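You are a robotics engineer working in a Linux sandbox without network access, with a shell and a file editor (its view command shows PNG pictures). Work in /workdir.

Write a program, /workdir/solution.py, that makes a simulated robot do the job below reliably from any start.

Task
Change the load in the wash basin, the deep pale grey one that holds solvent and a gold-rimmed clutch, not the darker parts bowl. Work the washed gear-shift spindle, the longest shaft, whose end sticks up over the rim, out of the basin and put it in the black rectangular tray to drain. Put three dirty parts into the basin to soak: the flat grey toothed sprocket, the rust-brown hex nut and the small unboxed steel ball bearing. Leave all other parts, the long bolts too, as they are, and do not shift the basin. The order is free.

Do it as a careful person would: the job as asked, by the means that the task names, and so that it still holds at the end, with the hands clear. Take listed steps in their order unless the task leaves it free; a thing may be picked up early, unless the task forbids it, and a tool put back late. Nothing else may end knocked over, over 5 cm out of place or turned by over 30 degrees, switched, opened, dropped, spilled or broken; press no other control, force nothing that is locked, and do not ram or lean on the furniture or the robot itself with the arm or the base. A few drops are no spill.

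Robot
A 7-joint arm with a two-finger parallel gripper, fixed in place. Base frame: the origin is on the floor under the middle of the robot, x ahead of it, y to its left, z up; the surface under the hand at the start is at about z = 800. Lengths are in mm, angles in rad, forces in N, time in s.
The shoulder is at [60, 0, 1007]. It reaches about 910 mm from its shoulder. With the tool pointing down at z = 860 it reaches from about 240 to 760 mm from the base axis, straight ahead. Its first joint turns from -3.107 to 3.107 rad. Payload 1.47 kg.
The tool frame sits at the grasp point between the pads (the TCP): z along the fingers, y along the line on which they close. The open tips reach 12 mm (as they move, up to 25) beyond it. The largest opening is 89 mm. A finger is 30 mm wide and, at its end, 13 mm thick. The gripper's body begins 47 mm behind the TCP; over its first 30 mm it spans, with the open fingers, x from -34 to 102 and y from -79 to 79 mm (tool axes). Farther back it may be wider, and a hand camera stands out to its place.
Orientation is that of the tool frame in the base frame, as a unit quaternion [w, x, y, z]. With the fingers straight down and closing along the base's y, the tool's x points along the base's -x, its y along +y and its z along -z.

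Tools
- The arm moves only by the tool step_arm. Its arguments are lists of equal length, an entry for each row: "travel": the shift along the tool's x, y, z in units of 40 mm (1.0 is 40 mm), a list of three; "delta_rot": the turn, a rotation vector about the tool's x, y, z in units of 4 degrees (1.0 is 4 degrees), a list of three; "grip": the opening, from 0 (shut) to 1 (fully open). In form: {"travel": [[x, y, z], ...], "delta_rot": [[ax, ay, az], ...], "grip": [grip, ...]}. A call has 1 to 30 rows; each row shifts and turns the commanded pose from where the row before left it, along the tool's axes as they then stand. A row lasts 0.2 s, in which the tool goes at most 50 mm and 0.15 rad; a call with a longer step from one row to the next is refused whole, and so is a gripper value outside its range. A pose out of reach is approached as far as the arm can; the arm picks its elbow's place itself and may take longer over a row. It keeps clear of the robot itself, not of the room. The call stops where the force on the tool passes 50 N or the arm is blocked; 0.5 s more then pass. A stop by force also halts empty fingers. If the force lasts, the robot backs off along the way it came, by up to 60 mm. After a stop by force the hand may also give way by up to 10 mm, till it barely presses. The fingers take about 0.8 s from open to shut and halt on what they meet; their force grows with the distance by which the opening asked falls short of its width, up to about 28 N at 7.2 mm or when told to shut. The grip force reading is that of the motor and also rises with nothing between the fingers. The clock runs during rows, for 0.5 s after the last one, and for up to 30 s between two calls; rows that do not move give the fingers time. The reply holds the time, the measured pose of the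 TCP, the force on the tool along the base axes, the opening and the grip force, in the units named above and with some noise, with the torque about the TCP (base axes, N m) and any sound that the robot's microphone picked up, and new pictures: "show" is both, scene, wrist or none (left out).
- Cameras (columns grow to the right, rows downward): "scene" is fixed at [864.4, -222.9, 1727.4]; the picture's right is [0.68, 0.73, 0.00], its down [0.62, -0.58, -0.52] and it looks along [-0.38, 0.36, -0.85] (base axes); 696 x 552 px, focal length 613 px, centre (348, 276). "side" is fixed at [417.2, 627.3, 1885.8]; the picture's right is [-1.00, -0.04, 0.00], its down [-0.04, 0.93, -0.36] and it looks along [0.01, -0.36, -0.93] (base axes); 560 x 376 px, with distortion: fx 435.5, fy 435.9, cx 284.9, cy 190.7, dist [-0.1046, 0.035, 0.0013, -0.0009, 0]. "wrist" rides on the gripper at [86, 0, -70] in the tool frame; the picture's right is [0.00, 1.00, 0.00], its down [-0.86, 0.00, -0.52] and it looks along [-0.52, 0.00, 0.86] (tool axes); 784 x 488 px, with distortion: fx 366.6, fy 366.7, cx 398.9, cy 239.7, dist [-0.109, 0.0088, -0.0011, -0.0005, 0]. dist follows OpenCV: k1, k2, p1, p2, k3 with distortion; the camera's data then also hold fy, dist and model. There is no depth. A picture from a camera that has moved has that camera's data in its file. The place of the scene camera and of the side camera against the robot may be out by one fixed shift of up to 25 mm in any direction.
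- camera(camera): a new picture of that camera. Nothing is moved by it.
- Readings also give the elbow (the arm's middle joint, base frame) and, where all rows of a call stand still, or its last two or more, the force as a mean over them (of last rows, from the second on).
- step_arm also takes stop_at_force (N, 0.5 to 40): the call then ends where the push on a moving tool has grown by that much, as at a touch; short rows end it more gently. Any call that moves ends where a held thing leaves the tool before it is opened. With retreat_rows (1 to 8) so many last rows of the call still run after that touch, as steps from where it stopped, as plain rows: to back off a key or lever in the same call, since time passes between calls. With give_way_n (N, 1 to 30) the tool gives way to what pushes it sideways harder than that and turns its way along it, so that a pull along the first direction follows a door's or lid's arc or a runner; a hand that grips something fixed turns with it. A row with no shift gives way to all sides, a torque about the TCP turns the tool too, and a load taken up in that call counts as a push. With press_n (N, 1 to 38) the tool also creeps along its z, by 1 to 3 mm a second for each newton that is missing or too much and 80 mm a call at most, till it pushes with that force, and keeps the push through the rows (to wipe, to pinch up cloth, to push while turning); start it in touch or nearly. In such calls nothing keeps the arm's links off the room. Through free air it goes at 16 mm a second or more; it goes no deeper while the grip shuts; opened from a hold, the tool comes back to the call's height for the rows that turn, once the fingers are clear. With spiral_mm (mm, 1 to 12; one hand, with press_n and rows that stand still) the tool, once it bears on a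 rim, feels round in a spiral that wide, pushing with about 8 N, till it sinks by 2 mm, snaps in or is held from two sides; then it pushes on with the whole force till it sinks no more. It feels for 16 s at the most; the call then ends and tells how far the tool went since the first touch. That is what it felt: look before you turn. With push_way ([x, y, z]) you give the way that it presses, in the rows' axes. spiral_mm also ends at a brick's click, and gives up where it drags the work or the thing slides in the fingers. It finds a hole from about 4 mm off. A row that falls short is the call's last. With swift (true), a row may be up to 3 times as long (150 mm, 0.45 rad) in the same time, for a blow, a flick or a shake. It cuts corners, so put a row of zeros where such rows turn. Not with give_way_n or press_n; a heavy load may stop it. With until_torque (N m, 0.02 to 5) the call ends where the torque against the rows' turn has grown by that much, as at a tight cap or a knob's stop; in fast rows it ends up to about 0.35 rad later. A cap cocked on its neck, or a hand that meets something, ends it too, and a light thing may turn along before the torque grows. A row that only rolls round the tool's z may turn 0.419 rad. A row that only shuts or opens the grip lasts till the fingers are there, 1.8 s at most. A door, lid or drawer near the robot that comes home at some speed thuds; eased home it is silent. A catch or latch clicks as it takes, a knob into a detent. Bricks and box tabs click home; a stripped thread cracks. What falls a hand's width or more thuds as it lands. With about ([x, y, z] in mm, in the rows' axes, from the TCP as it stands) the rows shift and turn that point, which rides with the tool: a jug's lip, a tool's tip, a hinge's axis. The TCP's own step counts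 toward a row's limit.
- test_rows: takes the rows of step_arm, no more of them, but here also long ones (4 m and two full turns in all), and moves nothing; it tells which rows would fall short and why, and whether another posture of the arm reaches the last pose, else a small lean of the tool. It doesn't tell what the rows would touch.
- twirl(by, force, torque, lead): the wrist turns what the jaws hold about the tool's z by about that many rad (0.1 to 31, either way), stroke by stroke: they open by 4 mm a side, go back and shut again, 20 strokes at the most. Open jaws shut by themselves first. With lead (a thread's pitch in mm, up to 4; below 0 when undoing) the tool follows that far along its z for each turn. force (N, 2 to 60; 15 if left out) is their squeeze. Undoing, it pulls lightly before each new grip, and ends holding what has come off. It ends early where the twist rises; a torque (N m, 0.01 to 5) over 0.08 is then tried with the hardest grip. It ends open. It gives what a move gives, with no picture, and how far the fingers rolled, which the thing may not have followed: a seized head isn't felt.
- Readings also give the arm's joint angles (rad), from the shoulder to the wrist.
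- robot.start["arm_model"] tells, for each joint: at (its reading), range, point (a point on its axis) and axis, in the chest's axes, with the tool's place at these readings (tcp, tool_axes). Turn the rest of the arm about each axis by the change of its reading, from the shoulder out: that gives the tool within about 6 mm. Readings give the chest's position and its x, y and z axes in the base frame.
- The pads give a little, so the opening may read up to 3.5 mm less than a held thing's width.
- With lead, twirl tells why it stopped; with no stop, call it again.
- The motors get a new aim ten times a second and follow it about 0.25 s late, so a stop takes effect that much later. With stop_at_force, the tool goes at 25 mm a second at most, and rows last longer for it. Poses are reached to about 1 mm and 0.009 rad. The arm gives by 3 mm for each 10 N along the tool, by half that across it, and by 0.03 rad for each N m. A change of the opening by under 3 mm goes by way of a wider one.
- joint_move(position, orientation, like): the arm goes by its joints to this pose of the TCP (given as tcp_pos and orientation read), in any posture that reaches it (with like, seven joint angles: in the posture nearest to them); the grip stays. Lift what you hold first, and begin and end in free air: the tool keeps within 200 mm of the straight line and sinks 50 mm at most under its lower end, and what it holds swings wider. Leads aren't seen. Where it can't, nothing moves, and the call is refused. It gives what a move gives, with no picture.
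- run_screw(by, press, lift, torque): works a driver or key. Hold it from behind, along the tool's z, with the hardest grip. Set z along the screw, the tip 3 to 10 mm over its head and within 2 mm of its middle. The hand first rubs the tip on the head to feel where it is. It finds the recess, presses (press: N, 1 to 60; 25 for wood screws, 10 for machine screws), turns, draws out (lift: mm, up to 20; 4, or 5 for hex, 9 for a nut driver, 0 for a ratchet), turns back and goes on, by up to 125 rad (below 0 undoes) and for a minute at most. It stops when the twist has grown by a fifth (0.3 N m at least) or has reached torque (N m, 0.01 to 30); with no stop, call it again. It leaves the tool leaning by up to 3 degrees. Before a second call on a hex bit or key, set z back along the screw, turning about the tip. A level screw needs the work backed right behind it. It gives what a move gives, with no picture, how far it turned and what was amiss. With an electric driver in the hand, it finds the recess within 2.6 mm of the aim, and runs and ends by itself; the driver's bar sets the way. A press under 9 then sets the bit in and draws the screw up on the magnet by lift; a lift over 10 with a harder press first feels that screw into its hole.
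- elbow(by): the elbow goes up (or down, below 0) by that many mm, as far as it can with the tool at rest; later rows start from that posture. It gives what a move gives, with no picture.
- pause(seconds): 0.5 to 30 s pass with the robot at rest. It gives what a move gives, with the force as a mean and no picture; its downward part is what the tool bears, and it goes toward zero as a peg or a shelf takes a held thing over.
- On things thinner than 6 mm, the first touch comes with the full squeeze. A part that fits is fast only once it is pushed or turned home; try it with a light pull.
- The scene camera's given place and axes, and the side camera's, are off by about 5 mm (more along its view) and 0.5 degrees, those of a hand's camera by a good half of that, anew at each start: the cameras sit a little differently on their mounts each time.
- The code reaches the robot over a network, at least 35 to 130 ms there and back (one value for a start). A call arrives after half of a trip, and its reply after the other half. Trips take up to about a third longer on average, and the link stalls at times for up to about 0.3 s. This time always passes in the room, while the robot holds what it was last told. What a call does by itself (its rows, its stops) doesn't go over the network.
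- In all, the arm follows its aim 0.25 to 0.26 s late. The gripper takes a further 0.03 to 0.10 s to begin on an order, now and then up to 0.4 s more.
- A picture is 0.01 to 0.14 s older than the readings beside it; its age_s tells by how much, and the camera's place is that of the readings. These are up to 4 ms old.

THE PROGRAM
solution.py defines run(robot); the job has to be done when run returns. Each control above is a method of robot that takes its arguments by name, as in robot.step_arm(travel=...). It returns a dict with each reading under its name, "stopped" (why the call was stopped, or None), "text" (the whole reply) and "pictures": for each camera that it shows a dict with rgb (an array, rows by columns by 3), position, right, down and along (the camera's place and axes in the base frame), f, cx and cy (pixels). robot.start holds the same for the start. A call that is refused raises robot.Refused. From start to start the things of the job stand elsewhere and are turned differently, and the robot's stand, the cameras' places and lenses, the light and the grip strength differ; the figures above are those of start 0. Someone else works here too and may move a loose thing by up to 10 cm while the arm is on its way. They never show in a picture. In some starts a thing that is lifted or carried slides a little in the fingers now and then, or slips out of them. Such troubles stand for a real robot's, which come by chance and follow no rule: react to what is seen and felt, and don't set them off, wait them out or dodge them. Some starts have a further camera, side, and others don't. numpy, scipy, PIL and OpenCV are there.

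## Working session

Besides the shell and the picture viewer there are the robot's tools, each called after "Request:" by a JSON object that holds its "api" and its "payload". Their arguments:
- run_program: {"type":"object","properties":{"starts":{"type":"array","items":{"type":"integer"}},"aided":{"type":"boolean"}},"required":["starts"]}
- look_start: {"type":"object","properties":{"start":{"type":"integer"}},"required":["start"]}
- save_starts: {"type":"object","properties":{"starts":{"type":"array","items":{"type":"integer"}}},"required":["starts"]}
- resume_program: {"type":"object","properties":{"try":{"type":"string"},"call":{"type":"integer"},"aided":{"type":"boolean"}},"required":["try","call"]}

Start 0 reads:
t: 0.0
tcp_pos: [369.4, 129.4, 1108.7]
orientation: [0.0, 0.0, 1.0, 0.0]
wrist_force: [-0.3, 0.5, 0.0]
ft_torque: [-0.01, -0.01, -0.04]
opening: 88.8
finger_force: 0.0
joint angles: [1.267, -0.616, -0.595, 2.068, -0.33, 1.602, -2.391]
elbow: [45.8, -135.1, 1270.2]
chest position: [-0.1, 0.0, 1007.0]
chest axes: [[1.0, 0.0004, 0.0], [-0.0004, 1.0, 0.0], [0.0, 0.0, 1.0]]
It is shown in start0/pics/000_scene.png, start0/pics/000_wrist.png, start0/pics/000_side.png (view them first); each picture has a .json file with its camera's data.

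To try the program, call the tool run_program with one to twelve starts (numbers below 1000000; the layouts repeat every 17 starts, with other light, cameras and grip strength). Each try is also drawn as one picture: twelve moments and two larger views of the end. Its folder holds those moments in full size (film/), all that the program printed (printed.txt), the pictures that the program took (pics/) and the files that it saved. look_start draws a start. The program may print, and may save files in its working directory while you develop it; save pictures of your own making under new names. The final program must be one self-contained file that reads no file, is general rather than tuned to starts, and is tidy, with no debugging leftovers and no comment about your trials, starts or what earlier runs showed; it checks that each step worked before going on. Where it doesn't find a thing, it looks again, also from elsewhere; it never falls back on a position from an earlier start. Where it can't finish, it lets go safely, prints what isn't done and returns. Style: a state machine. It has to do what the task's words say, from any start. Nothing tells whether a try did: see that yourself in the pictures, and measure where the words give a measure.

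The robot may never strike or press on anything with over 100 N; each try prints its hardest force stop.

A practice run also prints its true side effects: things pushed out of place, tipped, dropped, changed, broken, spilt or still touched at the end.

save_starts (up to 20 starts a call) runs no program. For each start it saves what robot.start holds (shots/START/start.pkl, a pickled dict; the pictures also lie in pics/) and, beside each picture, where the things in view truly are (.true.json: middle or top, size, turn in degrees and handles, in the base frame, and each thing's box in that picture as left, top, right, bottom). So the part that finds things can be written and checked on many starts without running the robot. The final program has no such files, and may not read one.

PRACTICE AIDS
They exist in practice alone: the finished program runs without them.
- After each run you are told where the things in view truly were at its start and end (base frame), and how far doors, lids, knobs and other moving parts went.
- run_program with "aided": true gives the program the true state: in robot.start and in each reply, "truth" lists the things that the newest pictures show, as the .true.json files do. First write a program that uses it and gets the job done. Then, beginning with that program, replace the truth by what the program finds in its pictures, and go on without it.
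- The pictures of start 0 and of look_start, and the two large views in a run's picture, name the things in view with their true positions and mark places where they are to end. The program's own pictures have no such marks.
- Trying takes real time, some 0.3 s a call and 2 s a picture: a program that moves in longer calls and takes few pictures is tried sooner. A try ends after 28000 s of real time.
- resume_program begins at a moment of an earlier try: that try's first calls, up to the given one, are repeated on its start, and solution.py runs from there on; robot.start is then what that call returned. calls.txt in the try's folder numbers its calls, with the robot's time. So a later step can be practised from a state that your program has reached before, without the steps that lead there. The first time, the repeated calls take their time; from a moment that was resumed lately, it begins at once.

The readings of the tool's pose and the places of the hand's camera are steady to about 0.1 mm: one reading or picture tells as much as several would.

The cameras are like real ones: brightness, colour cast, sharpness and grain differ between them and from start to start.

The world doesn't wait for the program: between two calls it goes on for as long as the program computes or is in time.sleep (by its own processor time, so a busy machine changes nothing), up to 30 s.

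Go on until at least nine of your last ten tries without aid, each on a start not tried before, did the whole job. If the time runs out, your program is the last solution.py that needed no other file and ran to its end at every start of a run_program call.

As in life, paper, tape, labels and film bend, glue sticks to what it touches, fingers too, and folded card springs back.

```bash
cd /workdir; ls -laR . | head -50; nproc; free -g; python3 -c "import sys, cv2, scipy, numpy; print(sys.version, cv2.__version__, scipy.__version__, numpy.__version__)"; pip list 2>/dev/null
```

```text
.:
total 16
drwxr-xr-x  4 agent agent 4096 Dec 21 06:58 .
drwxr-xr-x 22 root  root  4096 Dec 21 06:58 ..
drwxr-xr-x  2 agent agent 4096 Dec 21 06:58 pics
drwxr-xr-x  3 agent agent 4096 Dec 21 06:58 start0

./pics:
total 8
drwxr-xr-x 2 agent agent 4096 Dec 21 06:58 .
drwxr-xr-x 4 agent agent 4096 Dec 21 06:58 ..

./start0:
total 12
drwxr-xr-x 3 agent agent 4096 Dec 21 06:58 .
drwxr-xr-x 4 agent agent 4096 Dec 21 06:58 ..
drwxr-xr-x 2 agent agent 4096 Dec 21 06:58 pics

./start0/pics:
total 1544
drwxr-xr-x 2 agent agent   4096 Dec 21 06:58 .
drwxr-xr-x 3 agent agent   4096 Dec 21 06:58 ..
-rw-r--r-- 1 agent agent    196 Jan  1  1970 000_scene.json
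-rw-r--r-- 1 agent agent 675049 Jan  1  1970 000_scene.png
-rw-r--r-- 1 agent agent    274 Jan  1  1970 000_side.json
-rw-r--r-- 1 agent agent 340175 Jan  1  1970 000_side.png
-rw-r--r-- 1 agent agent    272 Jan  1  1970 000_wrist.json
-rw-r--r-- 1 agent agent 538102 Jan  1  1970 000_wrist.png
2
               total        used        free      shared  buff/cache   available
Mem:               3           0           3           0           0           3
Swap:              0           0           0
3.13.15 (main, Aug  5 2026, 12:25:43) [GCC 15.3.0] 4.12.0 1.16.1 2.3.5
```

View /workdir/start0/pics/000_scene.png

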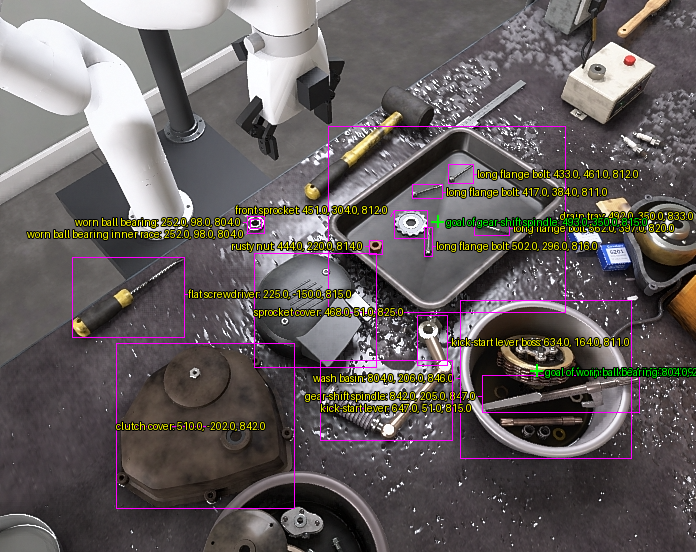

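View /workdir/start0/pics/000_wrist.png

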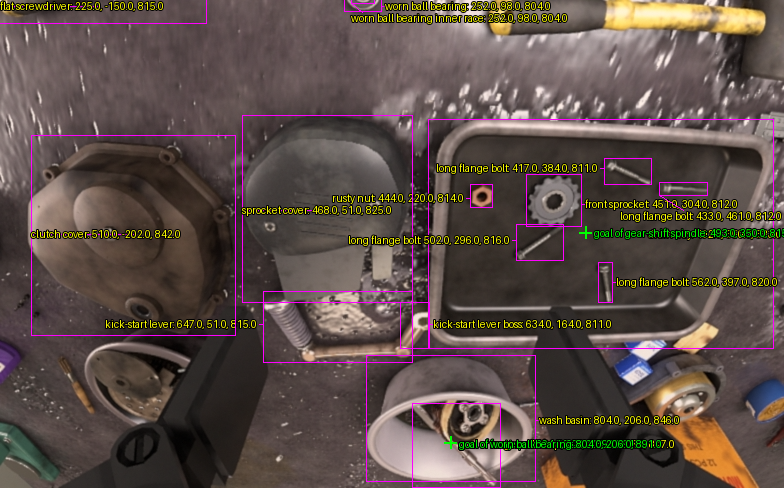

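View /workdir/start0/pics/000_side.png

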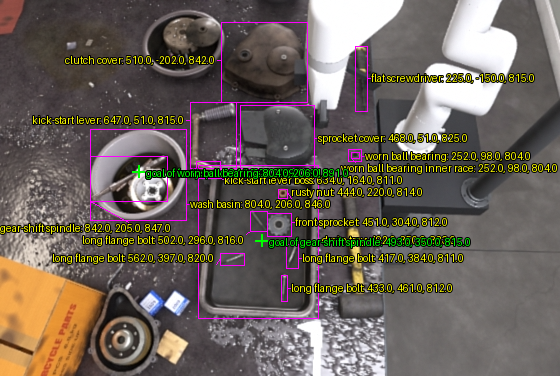

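Request:
{"api": "save_starts", "payload": {"starts": [0,1,2,3,4,5,6,7,8,9,10,11,12,13,14,15,16]}}

```text
shots/0: start.pkl, pics/000_scene.true.json, pics/000_wrist.true.json, pics/000_side.true.json
shots/1: start.pkl, pics/000_scene.true.json, pics/000_wrist.true.json, pics/000_side.true.json
shots/2: start.pkl, pics/000_scene.true.json, pics/000_wrist.true.json, pics/000_side.true.json
shots/3: start.pkl, pics/000_scene.true.json, pics/000_wrist.true.json, pics/000_side.true.json
shots/4: start.pkl, pics/000_scene.true.json, pics/000_wrist.true.json, pics/000_side.true.json
shots/5: start.pkl, pics/000_scene.true.json, pics/000_wrist.true.json, pics/000_side.true.json
shots/6: start.pkl, pics/000_scene.true.json, pics/000_wrist.true.json, pics/000_side.true.json
shots/7: start.pkl, pics/000_scene.true.json, pics/000_wrist.true.json, pics/000_side.true.json
shots/8: start.pkl, pics/000_scene.true.json, pics/000_wrist.true.json, pics/000_side.true.json
shots/9: start.pkl, pics/000_scene.true.json, pics/000_wrist.true.json, pics/000_side.true.json
shots/10: start.pkl, pics/000_scene.true.json, pics/000_wrist.true.json, pics/000_side.true.json
shots/11: start.pkl, pics/000_scene.true.json, pics/000_wrist.true.json, pics/000_side.true.json
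shots/12: start.pkl, pics/000_scene.true.json, pics/000_wrist.true.json, pics/000_side.true.json
shots/13: start.pkl, pics/000_scene.true.json, pics/000_wrist.true.json, pics/000_side.true.json
shots/14: start.pkl, pics/000_scene.true.json, pics/000_wrist.true.json, pics/000_side.true.json
shots/15: start.pkl, pics/000_scene.true.json, pics/000_wrist.true.json, pics/000_side.true.json
shots/16: start.pkl, pics/000_scene.true.json, pics/000_wrist.true.json, pics/000_side.true.json
```

```bash
cd /workdir; cat start0/pics/*.json; ls -R shots | head -40
```

```text
{"position": [864.4, -222.9, 1727.4], "right": [0.6847, 0.7288, 0.0], "down": [0.6205, -0.5829, -0.5246], "along": [-0.3824, 0.3592, -0.8513], "f": 613.4, "cx": 348.0, "cy": 276.0, "age_s": 0.108}{"position": [417.2, 627.3, 1885.8], "right": [-0.9993, -0.0377, 0.0], "down": [-0.0351, 0.9327, -0.359], "along": [0.0135, -0.3588, -0.9333], "f": 435.5, "cx": 284.9, "cy": 190.7, "fy": 435.9, "dist": [-0.1046, 0.035, 0.0013, -0.0009, 0], "model": "radial", "age_s": 0.098}{"position": [282.1, 128.6, 1176.7], "right": [0.0012, 1.0, -0.0001], "down": [0.8556, -0.001, 0.5175], "along": [0.5175, -0.0008, -0.8556], "f": 366.6, "cx": 398.9, "cy": 239.7, "fy": 366.7, "dist": [-0.109, 0.0088, -0.0011, -0.0005, 0], "model": "radial", "age_s": 0.11}shots:
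0
1
10
11
12
13
14
15
16
2
3
4
5
6
7
8
9

shots/0:
pics
start.pkl

shots/0/pics:
000_scene.json
000_scene.png
000_scene.true.json
000_side.json
000_side.png
000_side.true.json
000_wrist.json
000_wrist.png
000_wrist.true.json

shots/1:
pics
start.pkl

shots/1/pics:
000_scene.json
```

```bash
cd /workdir; cat shots/0/pics/000_scene.true.json; echo; python3 -c "
import pickle
d=pickle.load(open('shots/0/start.pkl','rb'))
for k,v in d.items():
    if k=='pictures':
        for c,p in v.items(): print(c,{a:(b if a!='rgb' else b.shape) for a,b in p.items()})
    else: print(k,':',v)
"
```

```text
{"time_s": 0.0, "things": [{"name": "gear-shift spindle", "centre": [842.0, 205.0, 847.0], "size": [230.0, 49.0, 18.0], "yaw": 50.0, "tilt": 114, "foot_top_z": [774.0, 919.0], "box": [482, 375, 639, 412]}, {"name": "drain tray", "centre": [492.0, 350.0, 833.0], "size": [270.0, 350.0, 50.0], "yaw": 180.0, "tilt": 4, "foot_top_z": [799.0, 866.0], "box": [328, 126, 565, 312]}, {"name": "front sprocket", "centre": [451.0, 304.0, 812.0], "size": [60.0, 60.0, 7.0], "yaw": -178.0, "tilt": 4, "foot_top_z": [807.0, 818.0], "box": [394, 210, 427, 238]}, {"name": "wash basin", "centre": [804.0, 206.0, 846.0], "size": [243.0, 243.0, 92.0], "yaw": 90.0, "tilt": 0, "foot_top_z": [800.0, 892.0], "box": [460, 300, 631, 458]}, {"name": "rusty nut", "centre": [444.0, 220.0, 814.0], "size": [23.0, 23.0, 12.0], "yaw": -178.0, "tilt": 4, "foot_top_z": [808.0, 821.0], "box": [369, 240, 382, 254]}, {"name": "worn ball bearing", "centre": [252.0, 98.0, 804.0], "size": [32.0, 32.0, 9.0], "yaw": -90.0, "tilt": 0, "foot_top_z": [800.0, 809.0], "box": [247, 216, 264, 233]}, {"name": "sprocket cover", "centre": [468.0, 51.0, 825.0], "size": [177.0, 203.0, 50.0], "yaw": 90.0, "tilt": 0, "foot_top_z": [800.0, 850.0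], "box": [254, 253, 376, 367]}, {"name": "worn ball bearing inner race", "centre": [252.0, 98.0, 804.0], "moves": "turns", "axis": [0.0, 0.0, 1.0], "pivot": [252.0, 98.0, 800.0], "now": 0.0, "shut_open": [0.0, 360.0], "box": [250, 219, 261, 228]}, {"name": "long flange bolt", "centre": [502.0, 296.0, 816.0], "size": [62.0, 11.0, 12.0], "yaw": -51.0, "tilt": 33, "foot_top_z": [806.0, 827.0], "box": [424, 227, 432, 256]}, {"name": "long flange bolt", "centre": [417.0, 384.0, 811.0], "size": [62.0, 11.0, 12.0], "yaw": -110.0, "tilt": 146, "foot_top_z": [802.0, 820.0], "box": [412, 184, 442, 198]}, {"name": "kick-start lever boss", "centre": [634.0, 164.0, 811.0], "moves": "turns", "axis": [0.0, 0.0, 1.0], "pivot": [685.0, 137.0, 810.0], "now": -0.0, "shut_open": [0.0, -95.0], "box": [417, 315, 447, 365]}, {"name": "kick-start lever", "centre": [647.0, 51.0, 815.0], "size": [195.0, 123.0, 31.0], "yaw": 90.0, "tilt": 0, "foot_top_z": [800.0, 831.0], "box": [320, 360, 452, 440]}, {"name": "clutch cover", "centre": [510.0, -202.0, 842.0], "size": [272.0, 255.0, 84.0], "yaw": 90.0, "tilt": 0, "foot_top_z": [800.0, 884.0], "box": [116, 343, 294, 508]}, {"name": "long flange bolt", "centre": [562.0, 397.0, 820.0], "size": [62.0, 11.0, 12.0], "yaw": -156.0, "tilt": 28, "foot_top_z": [812.0, 829.0], "box": [474, 221, 509, 235]}, {"name": "flat screwdriver", "centre": [225.0, -150.0, 815.0], "size": [214.0, 34.0, 31.0], "yaw": 92.0, "tilt": 0, "foot_top_z": [800.0, 831.0], "handles": [[227.0, -210.0, 815.0]], "box": [72, 257, 184, 337]}, {"name": "long flange bolt", "centre": [433.0, 461.0, 812.0], "size": [62.0, 11.0, 12.0], "yaw": -92.0, "tilt": 154, "foot_top_z": [803.0, 821.0], "box": [448, 164, 473, 183]}]}
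stopped : None
text : t: 0.0
tcp_pos: [369.4, 129.4, 1108.7]
orientation: [0.0, 0.0, 1.0, 0.0]
wrist_force: [-0.3, 0.5, 0.0]
ft_torque: [-0.01, -0.01, -0.04]
opening: 88.8
finger_force: 0.0
joint angles: [1.267, -0.616, -0.595, 2.068, -0.33, 1.602, -2.391]
elbow: [45.8, -135.1, 1270.2]
chest position: [-0.1, 0.0, 1007.0]
chest axes: [[1.0, 0.0004, 0.0], [-0.0004, 1.0, 0.0], [0.0, 0.0, 1.0]]
t : 0.0
tcp_pos : [369.4, 129.4, 1108.7]
orientation : [0.0, 0.0, 1.0, 0.0]
wrist_force : [-0.3, 0.5, 0.0]
ft_torque : [-0.01, -0.01, -0.04]
opening : 88.8
finger_force : 0.0
joint angles : [1.267, -0.616, -0.595, 2.068, -0.33, 1.602, -2.391]
elbow : [45.8, -135.1, 1270.2]
chest position : [-0.1, 0.0, 1007.0]
chest axes : [[1.0, 0.0004, 0.0], [-0.0004, 1.0, 0.0], [0.0, 0.0, 1.0]]
scene {'position': array([ 864.4, -222.9, 1727.4]), 'right': array([0.6847, 0.7288, 0.    ]), 'down': array([ 0.6205, -0.5829, -0.5246]), 'along': array([-0.3824,  0.3592, -0.8513]), 'f': 613.4, 'cx': 348.0, 'cy': 276.0, 'age_s': 0.108, 'rgb': (552, 696, 3)}
wrist {'position': array([ 282.1,  128.6, 1176.7]), 'right': array([ 1.2e-03,  1.0e+00, -1.0e-04]), 'down': array([ 0.8556, -0.001 ,  0.5175]), 'along': array([ 5.175e-01, -8.000e-04, -8.556e-01]), 'f': 366.6, 'cx': 398.9, 'cy': 239.7, 'fy': 366.7, 'dist': array([-0.109 ,  0.0088, -0.0011, -0.0005,  0.    ]), 'model': 'radial', 'age_s': 0.11, 'rgb': (488, 784, 3)}
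side {'position': array([ 417.2,  627.3, 1885.8]), 'right': array([-0.9993, -0.0377,  0.    ]), 'down': array([-0.0351,  0.9327, -0.359 ]), 'along': array([ 0.0135, -0.3588, -0.9333]), 'f': 435.5, 'cx': 284.9, 'cy': 190.7, 'fy': 435.9, 'dist': array([-0.1046,  0.035 ,  0.0013, -0.0009,  0.    ]), 'model': 'radial', 'age_s': 0.098, 'rgb': (376, 560, 3)}
arm_model : {'at': [1.26711, -0.61558, -0.59533, 2.06752, -0.33022, 1.60151, -2.3904], 'range': [[-3.05433, 3.05433], [-2.02458, 2.05949], [-3.05433, 3.05433], [-0.05236, 3.15905], [-3.05433, 3.05433], [-1.65806, 3.10669], [-3.05433, 3.05433]], 'point': [[60.0, 0.0, 0.0], [60.0, 0.0, 0.0], [9.4, -161.5, 239.2], [48.1, -136.4, 264.3], [313.7, 77.4, 348.3], [313.7, 77.4, 348.3], [369.3, 129.3, 251.4]], 'axis': [[0.0, 0.0, 1.0], [-0.9542, 0.2991, 0.0], [-0.1727, -0.551, 0.8164], [-0.6532, 0.6845, 0.3238], [0.7304, 0.6823, 0.0313], [-0.6826, 0.7308, -0.0002], [0.0005, 0.0002, -1.0]], 'slides': [False, False, False, False, False, False, False], 'tcp': [369.4, 129.3, 101.6], 'tool_axes': [[-1.0, -0.0001, -0.0005], [-0.0001, 1.0, 0.0002], [0.0005, 0.0002, -1.0]]}
```

```bash
cd /workdir; mkdir -p dev; cat > dev/lib.py <<'EOF'
import pickle, json, numpy as np, cv2, glob, os
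def load(s):
    d=pickle.load(open(f'/workdir/shots/{s}/start.pkl','rb'))
    th={}
    for c in d['pictures']:
        for t in json.load(open(f'/workdir/shots/{s}/pics/000_{c}.true.json'))['things']:
            th.setdefault((t['name'],tuple(t['centre'])),t)
    return d,list(th.values())
EOF
python3 -c "
import sys; sys.path.insert(0,'dev')
from lib import *
for s in range(17):
    d,th=load(s)
    print('---',s,d['tcp_pos'],d['orientation'],d['chest position'],d['joint angles'])
    for c,p in d['pictures'].items(): print('    ',c,p['position'],p['along'],p['rgb'].shape,p['f'])
    for t in th:
        if t['name'] in('gear-shift spindle','drain tray','front sprocket','wash basin','rusty nut','worn ball bearing'):
            print('  ',t['name'],t['centre'],t['size'],t['yaw'],t['tilt'],t['foot_top_z'], 'r=%.0f'%np.hypot(*t['centre'][:2]))
    print('   others',sorted(set(t['name'] for t in th)))
"
```

```text
--- 0 [369.4, 129.4, 1108.7] [0.0, 0.0, 1.0, 0.0] [-0.1, 0.0, 1007.0] [1.267, -0.616, -0.595, 2.068, -0.33, 1.602, -2.391]
     scene [ 864.4 -222.9 1727.4] [-0.3824  0.3592 -0.8513] (552, 696, 3) 613.4
     wrist [ 282.1  128.6 1176.7] [ 5.175e-01 -8.000e-04 -8.556e-01] (488, 784, 3) 366.6
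     side [ 417.2  627.3 1885.8] [ 0.0135 -0.3588 -0.9333] (376, 560, 3) 435.5
   gear-shift spindle [842.0, 205.0, 847.0] [230.0, 49.0, 18.0] 50.0 114 [774.0, 919.0] r=867
   drain tray [492.0, 350.0, 833.0] [270.0, 350.0, 50.0] 180.0 4 [799.0, 866.0] r=604
   front sprocket [451.0, 304.0, 812.0] [60.0, 60.0, 7.0] -178.0 4 [807.0, 818.0] r=544
   wash basin [804.0, 206.0, 846.0] [243.0, 243.0, 92.0] 90.0 0 [800.0, 892.0] r=830
   rusty nut [444.0, 220.0, 814.0] [23.0, 23.0, 12.0] -178.0 4 [808.0, 821.0] r=496
   worn ball bearing [252.0, 98.0, 804.0] [32.0, 32.0, 9.0] -90.0 0 [800.0, 809.0] r=270
   others ['clutch cover', 'drain tray', 'flat screwdriver', 'front sprocket', 'gear-shift spindle', 'kick-start lever', 'kick-start lever boss', 'long flange bolt', 'rusty nut', 'sprocket cover', 'wash basin', 'worn ball bearing', 'worn ball bearing inner race']
--- 1 [407.5, -155.5, 1150.1] [0.0, 0.0, 1.0, 0.0] [0.1, -0.0, 1007.0] [-0.52, -0.291, 0.079, 1.812, 0.023, 1.62, 2.698]
     scene [1136.8  314.2 1633.3] [-0.6439 -0.1516 -0.75  ] (552, 696, 3) 582.8
     wrist [ 321.5 -156.5 1219. ] [ 0.5173 -0.0013 -0.8558] (488, 784, 3) 366.6
     side [ 482.8  270.1 1906. ] [ 0.0284 -0.1074 -0.9938] (376, 560, 3) 383.4
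   gear-shift spindle [842.0, 155.0, 847.0] [230.0, 49.0, 18.0] 50.0 114 [774.0, 919.0] r=856
   drain tray [492.0, 300.0, 833.0] [270.0, 350.0, 50.0] 180.0 4 [799.0, 866.0] r=576
   front sprocket [451.0, 253.0, 812.0] [60.0, 60.0, 7.0] -178.0 4 [807.0, 818.0] r=517
   wash basin [804.0, 155.0, 846.0] [243.0, 243.0, 92.0] 90.0 0 [800.0, 892.0] r=819
   rusty nut [445.0, 169.0, 814.0] [23.0, 23.0, 12.0] -178.0 4 [808.0, 821.0] r=476
   worn ball bearing [316.0, 21.0, 804.0] [32.0, 32.0, 9.0] -146.0 0 [800.0, 809.0] r=317
   others ['clutch cover', 'drain tray', 'flat screwdriver', 'front sprocket', 'gear-shift spindle', 'kick-start lever', 'oil-filter rotor cover', 'rusty nut', 'sprocket cover', 'wash basin', 'worn ball bearing', 'worn ball bearing inner race']
--- 2 [187.6, 396.8, 1117.8] [0.0, 0.0, 1.0, 0.0] [0.1, -0.1, 1007.0] [1.253, -0.194, 0.005, 1.817, 0.002, 1.52, -1.883]
     scene [1252.6   26.3 1486.2] [-0.7429  0.1939 -0.6407] (552, 696, 3) 569.3
     wrist [ 100.4  396.6 1186.6] [ 0.5168 -0.0015 -0.8561] (488, 784, 3) 366.6
     side [ 521.3   59.3 1945.9] [ 0.0301  0.1619 -0.9863] (376, 560, 3) 457.7
   gear-shift spindle [842.0, 155.0, 847.0] [230.0, 49.0, 18.0] 50.0 114 [774.0, 919.0] r=856
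   drain tray [492.0, 300.0, 833.0] [270.0, 350.0, 50.0] 180.0 4 [799.0, 866.0] r=576
   front sprocket [451.0, 253.0, 812.0] [60.0, 60.0, 7.0] -178.0 4 [807.0, 818.0] r=517
   wash basin [804.0, 155.0, 846.0] [243.0, 243.0, 92.0] 90.0 0 [800.0, 892.0] r=819
   rusty nut [445.0, 169.0, 814.0] [23.0, 23.0, 12.0] -178.0 4 [808.0, 821.0] r=476
   worn ball bearing [215.0, 104.0, 804.0] [32.0, 32.0, 9.0] -10.0 0 [800.0, 809.0] r=239
   others ['caliper slider', 'drain tray', 'front sprocket', 'gear-shift spindle', 'long flange bolt', 'rubber mallet', 'rusty nut', 'vernier caliper', 'wash basin', 'worn ball bearing', 'worn ball bearing inner race']
--- 3 [302.9, 104.1, 1191.4] [0.0, 0.0, 1.0, 0.0] [0.1, -0.1, 1006.8] [1.098, -0.684, -0.363, 1.915, -0.237, 1.871, -2.402]
     scene [ -91.7  538.4 1756.6] [ 0.5467 -0.3746 -0.7488] (552, 696, 3) 675.4
     wrist [ 215.9  103.7 1260.5] [ 5.179e-01  2.000e-04 -8.555e-01] (488, 784, 3) 366.6
     side [ 512.8  441.1 1962.8] [ 0.0408 -0.1666 -0.9852] (376, 560, 3) 457.7
   gear-shift spindle [842.0, 205.0, 847.0] [230.0, 49.0, 18.0] 50.0 114 [774.0, 919.0] r=867
   drain tray [492.0, 350.0, 833.0] [270.0, 350.0, 50.0] 180.0 4 [799.0, 866.0] r=604
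   front sprocket [451.0, 304.0, 812.0] [60.0, 60.0, 7.0] -178.0 4 [807.0, 818.0] r=544
   wash basin [804.0, 206.0, 846.0] [243.0, 243.0, 92.0] 90.0 0 [800.0, 892.0] r=830
   rusty nut [444.0, 220.0, 814.0] [23.0, 23.0, 12.0] -178.0 4 [808.0, 821.0] r=496
   worn ball bearing [221.0, 54.0, 804.0] [32.0, 32.0, 9.0] 19.0 0 [800.0, 809.0] r=228
   others ['drain tray', 'front sprocket', 'gear-shift spindle', 'rusty nut', 'sprocket cover', 'wash basin', 'worn ball bearing', 'worn ball bearing inner race']
--- 4 [217.1, 319.6, 1191.4] [0.0, 0.0, 1.0, 0.0] [0.0, 0.1, 1007.0] [1.098, -0.323, 0.012, 1.716, 0.003, 1.749, -2.032]
     scene [1045.7  900.9 1472.8] [-0.5173 -0.6978 -0.4955] (552, 696, 3) 704.9
     wrist [ 130.4  320.4 1260.5] [ 0.5174  0.0014 -0.8557] (488, 784, 3) 366.6
     side [ 578.9  405.8 1915.3] [-0.0572 -0.1523 -0.9867] (376, 560, 3) 393.7
   gear-shift spindle [842.0, 255.0, 847.0] [230.0, 49.0, 18.0] 50.0 114 [774.0, 919.0] r=880
   drain tray [492.0, 400.0, 833.0] [270.0, 350.0, 50.0] 180.0 4 [799.0, 866.0] r=634
   front sprocket [451.0, 353.0, 812.0] [60.0, 60.0, 7.0] -178.0 4 [807.0, 818.0] r=573
   wash basin [804.0, 255.0, 846.0] [243.0, 243.0, 92.0] 90.0 0 [800.0, 892.0] r=843
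   rusty nut [445.0, 269.0, 814.0] [23.0, 23.0, 12.0] -178.0 4 [808.0, 821.0] r=520
   worn ball bearing [319.0, 193.0, 804.0] [32.0, 32.0, 9.0] 78.0 0 [800.0, 809.0] r=373
   others ['drain tray', 'front sprocket', 'gear-shift spindle', 'long flange bolt', 'rubber mallet', 'rusty nut', 'wash basin', 'worn ball bearing', 'worn ball bearing inner race']
--- 5 [379.2, 210.3, 1190.6] [0.0, -0.001, 1.0, 0.0] [-0.1, 0.0, 1007.0] [0.946, -0.253, -0.29, 1.644, -0.073, 1.74, -2.489]
     scene [ 378.3  943.2 1574.5] [ 0.086  -0.7622 -0.6416] (552, 696, 3) 720.2
     wrist [ 294.   210.9 1259.2] [ 5.176e-01  4.000e-04 -8.556e-01] (488, 784, 3) 366.6
     side [ 700.1  382.4 1897.9] [-0.1509 -0.2786 -0.9485] (376, 560, 3) 457.7
   gear-shift spindle [842.0, 155.0, 847.0] [230.0, 49.0, 18.0] 50.0 114 [774.0, 919.0] r=856
   drain tray [492.0, 300.0, 833.0] [270.0, 350.0, 50.0] 180.0 4 [799.0, 866.0] r=576
   front sprocket [451.0, 254.0, 812.0] [60.0, 60.0, 7.0] -178.0 4 [807.0, 818.0] r=518
   wash basin [804.0, 156.0, 846.0] [243.0, 243.0, 92.0] 90.0 0 [800.0, 892.0] r=819
   rusty nut [444.0, 170.0, 814.0] [23.0, 23.0, 12.0] -178.0 4 [808.0, 821.0] r=475
   worn ball bearing [309.0, 49.0, 804.0] [32.0, 32.0, 9.0] 173.0 0 [800.0, 809.0] r=313
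   others ['drain tray', 'front sprocket', 'gear-shift spindle', 'long flange bolt', 'rubber mallet', 'rusty nut', 'sprocket cover', 'wash basin', 'worn ball bearing', 'worn ball bearing inner race']
--- 6 [181.7, 347.0, 1205.6] [0.0, 0.0, 1.0, 0.0] [-0.1, 0.1, 1006.8] [1.208, -0.267, 0.019, 1.621, 0.005, 1.785, -1.915]
     scene [ 947.7  880.5 1566.1] [-0.422  -0.6927 -0.5849] (552, 696, 3) 689.5
     wrist [  95.6  347.6 1274.4] [ 0.5172  0.0015 -0.8559] (488, 784, 3) 366.6
     side [ 290.5  -32.3 1904.5] [ 0.2438  0.2322 -0.9416] (376, 560, 3) 416.6
   gear-shift spindle [842.0, 205.0, 847.0] [230.0, 49.0, 18.0] 50.0 114 [774.0, 919.0] r=867
   drain tray [492.0, 350.0, 833.0] [270.0, 350.0, 50.0] 180.0 4 [799.0, 866.0] r=604
   front sprocket [451.0, 304.0, 812.0] [60.0, 60.0, 7.0] -178.0 4 [807.0, 818.0] r=544
   wash basin [804.0, 206.0, 846.0] [243.0, 243.0, 92.0] 90.0 0 [800.0, 892.0] r=830
   rusty nut [444.0, 220.0, 814.0] [23.0, 23.0, 12.0] -178.0 4 [808.0, 821.0] r=496
   worn ball bearing [222.0, 114.0, 804.0] [32.0, 32.0, 9.0] 93.0 0 [800.0, 809.0] r=250
   others ['drain tray', 'front sprocket', 'gear-shift spindle', 'rubber mallet', 'rusty nut', 'wash basin', 'worn ball bearing']
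--- 7 [467.3, -82.7, 1154.0] [0.0, 0.0, 1.0, 0.0] [-0.2, 0.1, 1006.9] [-0.822, -0.202, 0.532, 1.686, 0.103, 1.632, 2.848]
     scene [ 875.1 -239.5 1703.1] [-0.3455  0.4542 -0.8212] (552, 696, 3) 654.0
     wrist [ 381.7  -83.9 1222.7] [ 5.173e-01  8.000e-04 -8.558e-01] (488, 784, 3) 366.6
     side [ 473.8  134.7 1932.1] [ 0.0487  0.0898 -0.9948] (376, 560, 3) 457.7
   gear-shift spindle [842.0, 205.0, 847.0] [230.0, 49.0, 18.0] 50.0 114 [774.0, 919.0] r=867
   drain tray [492.0, 350.0, 833.0] [270.0, 350.0, 50.0] 180.0 4 [799.0, 866.0] r=604
   front sprocket [451.0, 303.0, 812.0] [60.0, 60.0, 7.0] -178.0 4 [807.0, 818.0] r=543
   wash basin [804.0, 205.0, 846.0] [243.0, 243.0, 92.0] 90.0 0 [800.0, 892.0] r=830
   rusty nut [445.0, 219.0, 814.0] [23.0, 23.0, 12.0] -178.0 4 [808.0, 821.0] r=496
   worn ball bearing [241.0, 122.0, 804.0] [32.0, 32.0, 9.0] 28.0 0 [800.0, 809.0] r=270
   others ['clutch cover', 'drain tray', 'flat screwdriver', 'front sprocket', 'gear-shift spindle', 'kick-start lever', 'oil pump', 'oil-filter rotor cover', 'rusty nut', 'sprocket cover', 'wash basin', 'worn ball bearing']
--- 8 [472.9, 247.9, 1162.8] [0.0, -0.001, 1.0, 0.0] [-0.1, -0.1, 1006.8] [0.288, 0.075, 0.269, 1.389, -0.021, 1.679, -2.587]
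     scene [1270.4  252.3 1575.1] [-0.7255  0.0131 -0.6881] (552, 696, 3) 633.9
     wrist [ 387.7  246.6 1231.1] [ 5.173e-01  3.000e-04 -8.558e-01] (488, 784, 3) 366.6
     side [ 738.7  243.  1930.7] [-0.1458  0.0477 -0.9882] (376, 560, 3) 377.0
   gear-shift spindle [842.0, 255.0, 847.0] [230.0, 49.0, 18.0] 50.0 114 [774.0, 919.0] r=880
   drain tray [492.0, 400.0, 833.0] [270.0, 350.0, 50.0] 180.0 4 [799.0, 866.0] r=634
   front sprocket [451.0, 354.0, 812.0] [60.0, 60.0, 7.0] -178.0 4 [807.0, 818.0] r=573
   wash basin [804.0, 256.0, 846.0] [243.0, 243.0, 92.0] 90.0 0 [800.0, 892.0] r=844
   rusty nut [444.0, 270.0, 814.0] [23.0, 23.0, 12.0] -178.0 4 [808.0, 821.0] r=520
   worn ball bearing [316.0, 59.0, 804.0] [32.0, 32.0, 9.0] 58.0 0 [800.0, 809.0] r=321
   others ['clutch bolt', 'clutch lifter plate', 'clutch pack spring', 'drain tray', 'front sprocket', 'gear-shift spindle', 'kick-start lever boss', 'long flange bolt', 'rusty nut', 'sprocket cover', 'wash basin', 'worn ball bearing']
--- 9 [364.2, 109.7, 1212.2] [0.0, -0.001, 1.0, 0.0] [0.0, -0.1, 1006.9] [1.47, -0.593, -0.651, 1.689, -0.368, 1.922, -2.367]
     scene [ 690.9  794.  1809.4] [-0.123  -0.5459 -0.8288] (552, 696, 3) 739.7
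     wrist [ 279.1  108.8 1280.9] [ 5.173e-01 -3.000e-04 -8.558e-01] (488, 784, 3) 366.6
     side [ 128.8  314.1 1932.1] [ 0.4067 -0.0508 -0.9121] (376, 560, 3) 396.4
   gear-shift spindle [842.0, 255.0, 847.0] [230.0, 49.0, 18.0] 50.0 114 [774.0, 919.0] r=880
   drain tray [492.0, 400.0, 833.0] [270.0, 350.0, 50.0] 180.0 4 [799.0, 866.0] r=634
   front sprocket [451.0, 354.0, 812.0] [60.0, 60.0, 7.0] -178.0 4 [807.0, 818.0] r=573
   wash basin [804.0, 256.0, 846.0] [243.0, 243.0, 92.0] 90.0 0 [800.0, 892.0] r=844
   rusty nut [444.0, 270.0, 814.0] [23.0, 23.0, 12.0] -178.0 4 [808.0, 821.0] r=520
   worn ball bearing [222.0, 79.0, 804.0] [32.0, 32.0, 9.0] 70.0 0 [800.0, 809.0] r=236
   others ['drain tray', 'front sprocket', 'gear-shift spindle', 'rusty nut', 'sprocket cover', 'wash basin', 'worn ball bearing', 'worn ball bearing inner race']
--- 10 [360.3, -92.7, 1165.5] [0.0, 0.0, 1.0, 0.0] [-0.0, -0.0, 1006.9] [-0.468, -0.492, 0.112, 1.927, 0.052, 1.705, 2.779]
     scene [ 688.9  867.1 1585.2] [-0.1363 -0.7336 -0.6657] (552, 696, 3) 652.0
     wrist [ 273.3  -92.3 1234.3] [ 5.169e-01  2.000e-04 -8.560e-01] (488, 784, 3) 366.6
     side [ 663.    50.7 1869.3] [-0.1038  0.1475 -0.9836] (376, 560, 3) 400.9
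   gear-shift spindle [842.0, 205.0, 847.0] [230.0, 49.0, 18.0] 50.0 114 [774.0, 919.0] r=867
   drain tray [492.0, 350.0, 833.0] [270.0, 350.0, 50.0] 180.0 4 [799.0, 866.0] r=604
   front sprocket [451.0, 303.0, 812.0] [60.0, 60.0, 7.0] -178.0 4 [807.0, 818.0] r=543
   wash basin [804.0, 205.0, 846.0] [243.0, 243.0, 92.0] 90.0 0 [800.0, 892.0] r=830
   rusty nut [445.0, 219.0, 814.0] [23.0, 23.0, 12.0] -178.0 4 [808.0, 821.0] r=496
   worn ball bearing [292.0, 154.0, 804.0] [32.0, 32.0, 9.0] -40.0 0 [800.0, 809.0] r=330
   others ['clutch cover', 'drain tray', 'flat screwdriver', 'front sprocket', 'gear-shift spindle', 'rusty nut', 'sprocket cover', 'wash basin', 'worn ball bearing', 'worn ball bearing inner race']
--- 11 [369.6, 129.1, 1106.4] [0.0, 0.0, 1.0, 0.0] [-0.2, 0.1, 1007.0] [1.267, -0.618, -0.597, 2.075, -0.333, 1.597, -2.389]
     scene [ 176.1 1242.  1727.2] [ 0.2255 -0.7774 -0.5872] (552, 696, 3) 758.3
     wrist [ 283.2  130.1 1174.9] [ 5.181e-01  3.000e-04 -8.553e-01] (488, 784, 3) 366.6
     side [ 784.   480.8 1895.5] [-0.1982 -0.347  -0.9167] (376, 560, 3) 457.7
   gear-shift spindle [892.0, 205.0, 847.0] [230.0, 49.0, 18.0] 50.0 114 [774.0, 919.0] r=915
   drain tray [542.0, 350.0, 833.0] [270.0, 350.0, 50.0] 180.0 4 [799.0, 866.0] r=645
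   front sprocket [501.0, 304.0, 812.0] [60.0, 60.0, 7.0] -178.0 4 [807.0, 818.0] r=586
   wash basin [854.0, 206.0, 846.0] [243.0, 243.0, 92.0] 90.0 0 [800.0, 892.0] r=878
   rusty nut [494.0, 220.0, 814.0] [23.0, 23.0, 12.0] -178.0 4 [808.0, 821.0] r=541
   worn ball bearing [355.0, 5.0, 804.0] [32.0, 32.0, 9.0] 167.0 0 [800.0, 809.0] r=355
   others ['clutch cover', 'drain tray', 'flat screwdriver', 'front sprocket', 'gear-shift spindle', 'kick-start lever boss', 'long flange bolt', 'rubber mallet', 'rusty nut', 'sprocket cover', 'wash basin', 'worn ball bearing', 'worn ball bearing inner race']
--- 12 [377.4, -104.5, 1199.7] [0.0, 0.0, 1.0, 0.0] [-0.2, -0.1, 1007.0] [-0.675, -0.398, 0.246, 1.738, 0.096, 1.791, 2.714]
     scene [1154.3   21.6 1768.9] [-0.5646  0.1418 -0.8131] (552, 696, 3) 610.3
     wrist [ 290.1 -104.2 1268.5] [ 0.5164 -0.0026 -0.8564] (488, 784, 3) 366.6
     side [ 580.9  371.  2036.6] [-0.051  -0.1982 -0.9788] (376, 560, 3) 310.8
   gear-shift spindle [842.0, 205.0, 847.0] [230.0, 49.0, 18.0] 50.0 114 [774.0, 919.0] r=867
   drain tray [514.0, 515.0, 829.0] [270.0, 350.0, 50.0] 177.0 1 [800.0, 857.0] r=728
   front sprocket [469.0, 472.0, 811.0] [60.0, 60.0, 7.0] 180.0 1 [807.0, 815.0] r=665
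   wash basin [804.0, 205.0, 846.0] [243.0, 243.0, 92.0] 90.0 0 [800.0, 892.0] r=830
   rusty nut [459.0, 388.0, 814.0] [23.0, 23.0, 12.0] 180.0 1 [808.0, 821.0] r=601
   worn ball bearing [285.0, -45.0, 804.0] [32.0, 32.0, 9.0] -144.0 0 [800.0, 809.0] r=289
   others ['clutch cover', 'drain tray', 'flat screwdriver', 'front sprocket', 'gear-shift spindle', 'rusty nut', 'sprocket cover', 'wash basin', 'worn ball bearing', 'worn ball bearing inner race']
--- 13 [392.9, 43.6, 1158.1] [0.0, 0.0, 1.0, 0.0] [0.0, -0.1, 1006.9] [1.145, -0.609, -0.642, 1.887, -0.356, 1.752, -2.615]
     scene [ 321.7  836.9 1730.1] [ 0.1717 -0.6163 -0.7686] (552, 696, 3) 729.8
     wrist [ 307.3   43.3 1226.7] [ 0.518  -0.     -0.8554] (488, 784, 3) 366.6
     side [ 753.7  314.9 1908.4] [-0.2427 -0.1551 -0.9576] (376, 560, 3) 425.2
   gear-shift spindle [842.0, 155.0, 847.0] [230.0, 49.0, 18.0] 50.0 114 [774.0, 919.0] r=856
   drain tray [492.0, 300.0, 833.0] [270.0, 350.0, 50.0] 180.0 4 [799.0, 866.0] r=576
   front sprocket [451.0, 254.0, 812.0] [60.0, 60.0, 7.0] -178.0 4 [807.0, 818.0] r=518
   wash basin [804.0, 156.0, 846.0] [243.0, 243.0, 92.0] 90.0 0 [800.0, 892.0] r=819
   rusty nut [444.0, 170.0, 814.0] [23.0, 23.0, 12.0] -178.0 4 [808.0, 821.0] r=475
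   worn ball bearing [237.0, 86.0, 804.0] [32.0, 32.0, 9.0] 113.0 0 [800.0, 809.0] r=252
   others ['clutch cover', 'drain tray', 'front sprocket', 'gear-shift spindle', 'kick-start lever', 'kick-start lever boss', 'long flange bolt', 'rusty nut', 'sprocket cover', 'wash basin', 'worn ball bearing', 'worn ball bearing inner race']
--- 14 [344.2, 345.2, 1133.0] [0.0, 0.0, 1.0, 0.0] [0.0, -0.0, 1007.0] [0.855, -0.082, 0.024, 1.656, 0.002, 1.567, -2.262]
     scene [ 866.7 -375.5 1615.7] [-0.3434  0.5852 -0.7346] (552, 696, 3) 672.6
     wrist [ 257.9  345.9 1201.7] [ 5.171e-01 -4.000e-04 -8.560e-01] (488, 784, 3) 366.6
     side [ 766.9  281.8 1909.6] [-0.2467 -0.0854 -0.9653] (376, 560, 3) 379.7
   gear-shift spindle [842.0, 155.0, 847.0] [230.0, 49.0, 18.0] 50.0 114 [774.0, 919.0] r=856
   drain tray [492.0, 300.0, 833.0] [270.0, 350.0, 50.0] 180.0 4 [799.0, 866.0] r=576
   front sprocket [451.0, 254.0, 812.0] [60.0, 60.0, 7.0] -178.0 4 [807.0, 818.0] r=518
   wash basin [804.0, 156.0, 846.0] [243.0, 243.0, 92.0] 90.0 0 [800.0, 892.0] r=819
   rusty nut [444.0, 170.0, 814.0] [23.0, 23.0, 12.0] -178.0 4 [808.0, 821.0] r=475
   worn ball bearing [234.0, 74.0, 804.0] [32.0, 32.0, 9.0] 27.0 0 [800.0, 809.0] r=245
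   others ['caliper slider', 'drain tray', 'front sprocket', 'gear-shift spindle', 'long flange bolt', 'rubber mallet', 'rusty nut', 'vernier caliper', 'wash basin', 'worn ball bearing', 'worn ball bearing inner race']
--- 15 [266.8, 301.3, 1201.0] [0.0, 0.0, 1.0, 0.0] [-0.0, -0.0, 1006.9] [0.958, -0.279, 0.009, 1.648, 0.002, 1.773, -2.175]
     scene [ 555.8 1100.  1460.3] [-0.0071 -0.8627 -0.5056] (552, 696, 3) 758.3
     wrist [ 179.4  301.2 1269.8] [ 0.5178 -0.0014 -0.8555] (488, 784, 3) 366.6
     side [ 757.   378.5 1907.5] [-0.2464 -0.1815 -0.952 ] (376, 560, 3) 445.6
   gear-shift spindle [842.0, 205.0, 847.0] [230.0, 49.0, 18.0] 50.0 114 [774.0, 919.0] r=867
   drain tray [492.0, 350.0, 833.0] [270.0, 350.0, 50.0] 180.0 4 [799.0, 866.0] r=604
   front sprocket [451.0, 303.0, 812.0] [60.0, 60.0, 7.0] -178.0 4 [807.0, 818.0] r=543
   wash basin [804.0, 205.0, 846.0] [243.0, 243.0, 92.0] 90.0 0 [800.0, 892.0] r=830
   rusty nut [445.0, 219.0, 814.0] [23.0, 23.0, 12.0] -178.0 4 [808.0, 821.0] r=496
   worn ball bearing [248.0, 118.0, 804.0] [32.0, 32.0, 9.0] -17.0 0 [800.0, 809.0] r=275
   others ['drain tray', 'front sprocket', 'gear-shift spindle', 'long flange bolt', 'rubber mallet', 'rusty nut', 'wash basin', 'worn ball bearing', 'worn ball bearing inner race']
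--- 16 [207.2, 340.4, 1203.2] [0.0, 0.0, 1.0, 0.0] [-0.1, -0.0, 1006.8] [1.119, -0.26, 0.033, 1.621, 0.009, 1.778, -1.99]
     scene [ 798.6 -299.5 1724.7] [-0.2902  0.5493 -0.7836] (552, 696, 3) 631.1
     wrist [ 121.5  341.3 1272. ] [ 0.5173 -0.0009 -0.8558] (488, 784, 3) 366.6
     side [ 514.2  384.3 1963. ] [ 0.0359 -0.1324 -0.9905] (376, 560, 3) 445.0
   gear-shift spindle [842.0, 205.0, 847.0] [230.0, 49.0, 18.0] 50.0 114 [774.0, 919.0] r=867
   drain tray [492.0, 350.0, 833.0] [270.0, 350.0, 50.0] 180.0 4 [799.0, 866.0] r=604
   front sprocket [451.0, 304.0, 812.0] [60.0, 60.0, 7.0] -178.0 4 [807.0, 818.0] r=544
   wash basin [804.0, 206.0, 846.0] [243.0, 243.0, 92.0] 90.0 0 [800.0, 892.0] r=830
   rusty nut [444.0, 220.0, 814.0] [23.0, 23.0, 12.0] -178.0 4 [808.0, 821.0] r=496
   worn ball bearing [235.0, 76.0, 804.0] [32.0, 32.0, 9.0] -41.0 0 [800.0, 809.0] r=247
   others ['drain tray', 'front sprocket', 'gear-shift spindle', 'long flange bolt', 'rubber mallet', 'rusty nut', 'wash basin', 'worn ball bearing']
```

```bash
cd /workdir; python3 -c "
import cv2, numpy as np
for k,ss in enumerate([range(0,6),range(6,12),range(12,17)]):
    ims=[]
    for s in ss:
        im=cv2.imread(f'shots/{s}/pics/000_scene.png'); 
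        im=cv2.resize(im,(696,552))
        cv2.putText(im,str(s),(10,30),0,1,(0,255,255),2); ims.append(im)
    while len(ims)<6: ims.append(ims[0]*0)
    cv2.imwrite(f'dev/m{k}.png',np.vstack([np.hstack(ims[:3]),np.hstack(ims[3:])]))
"
```

```text
(no output)
```

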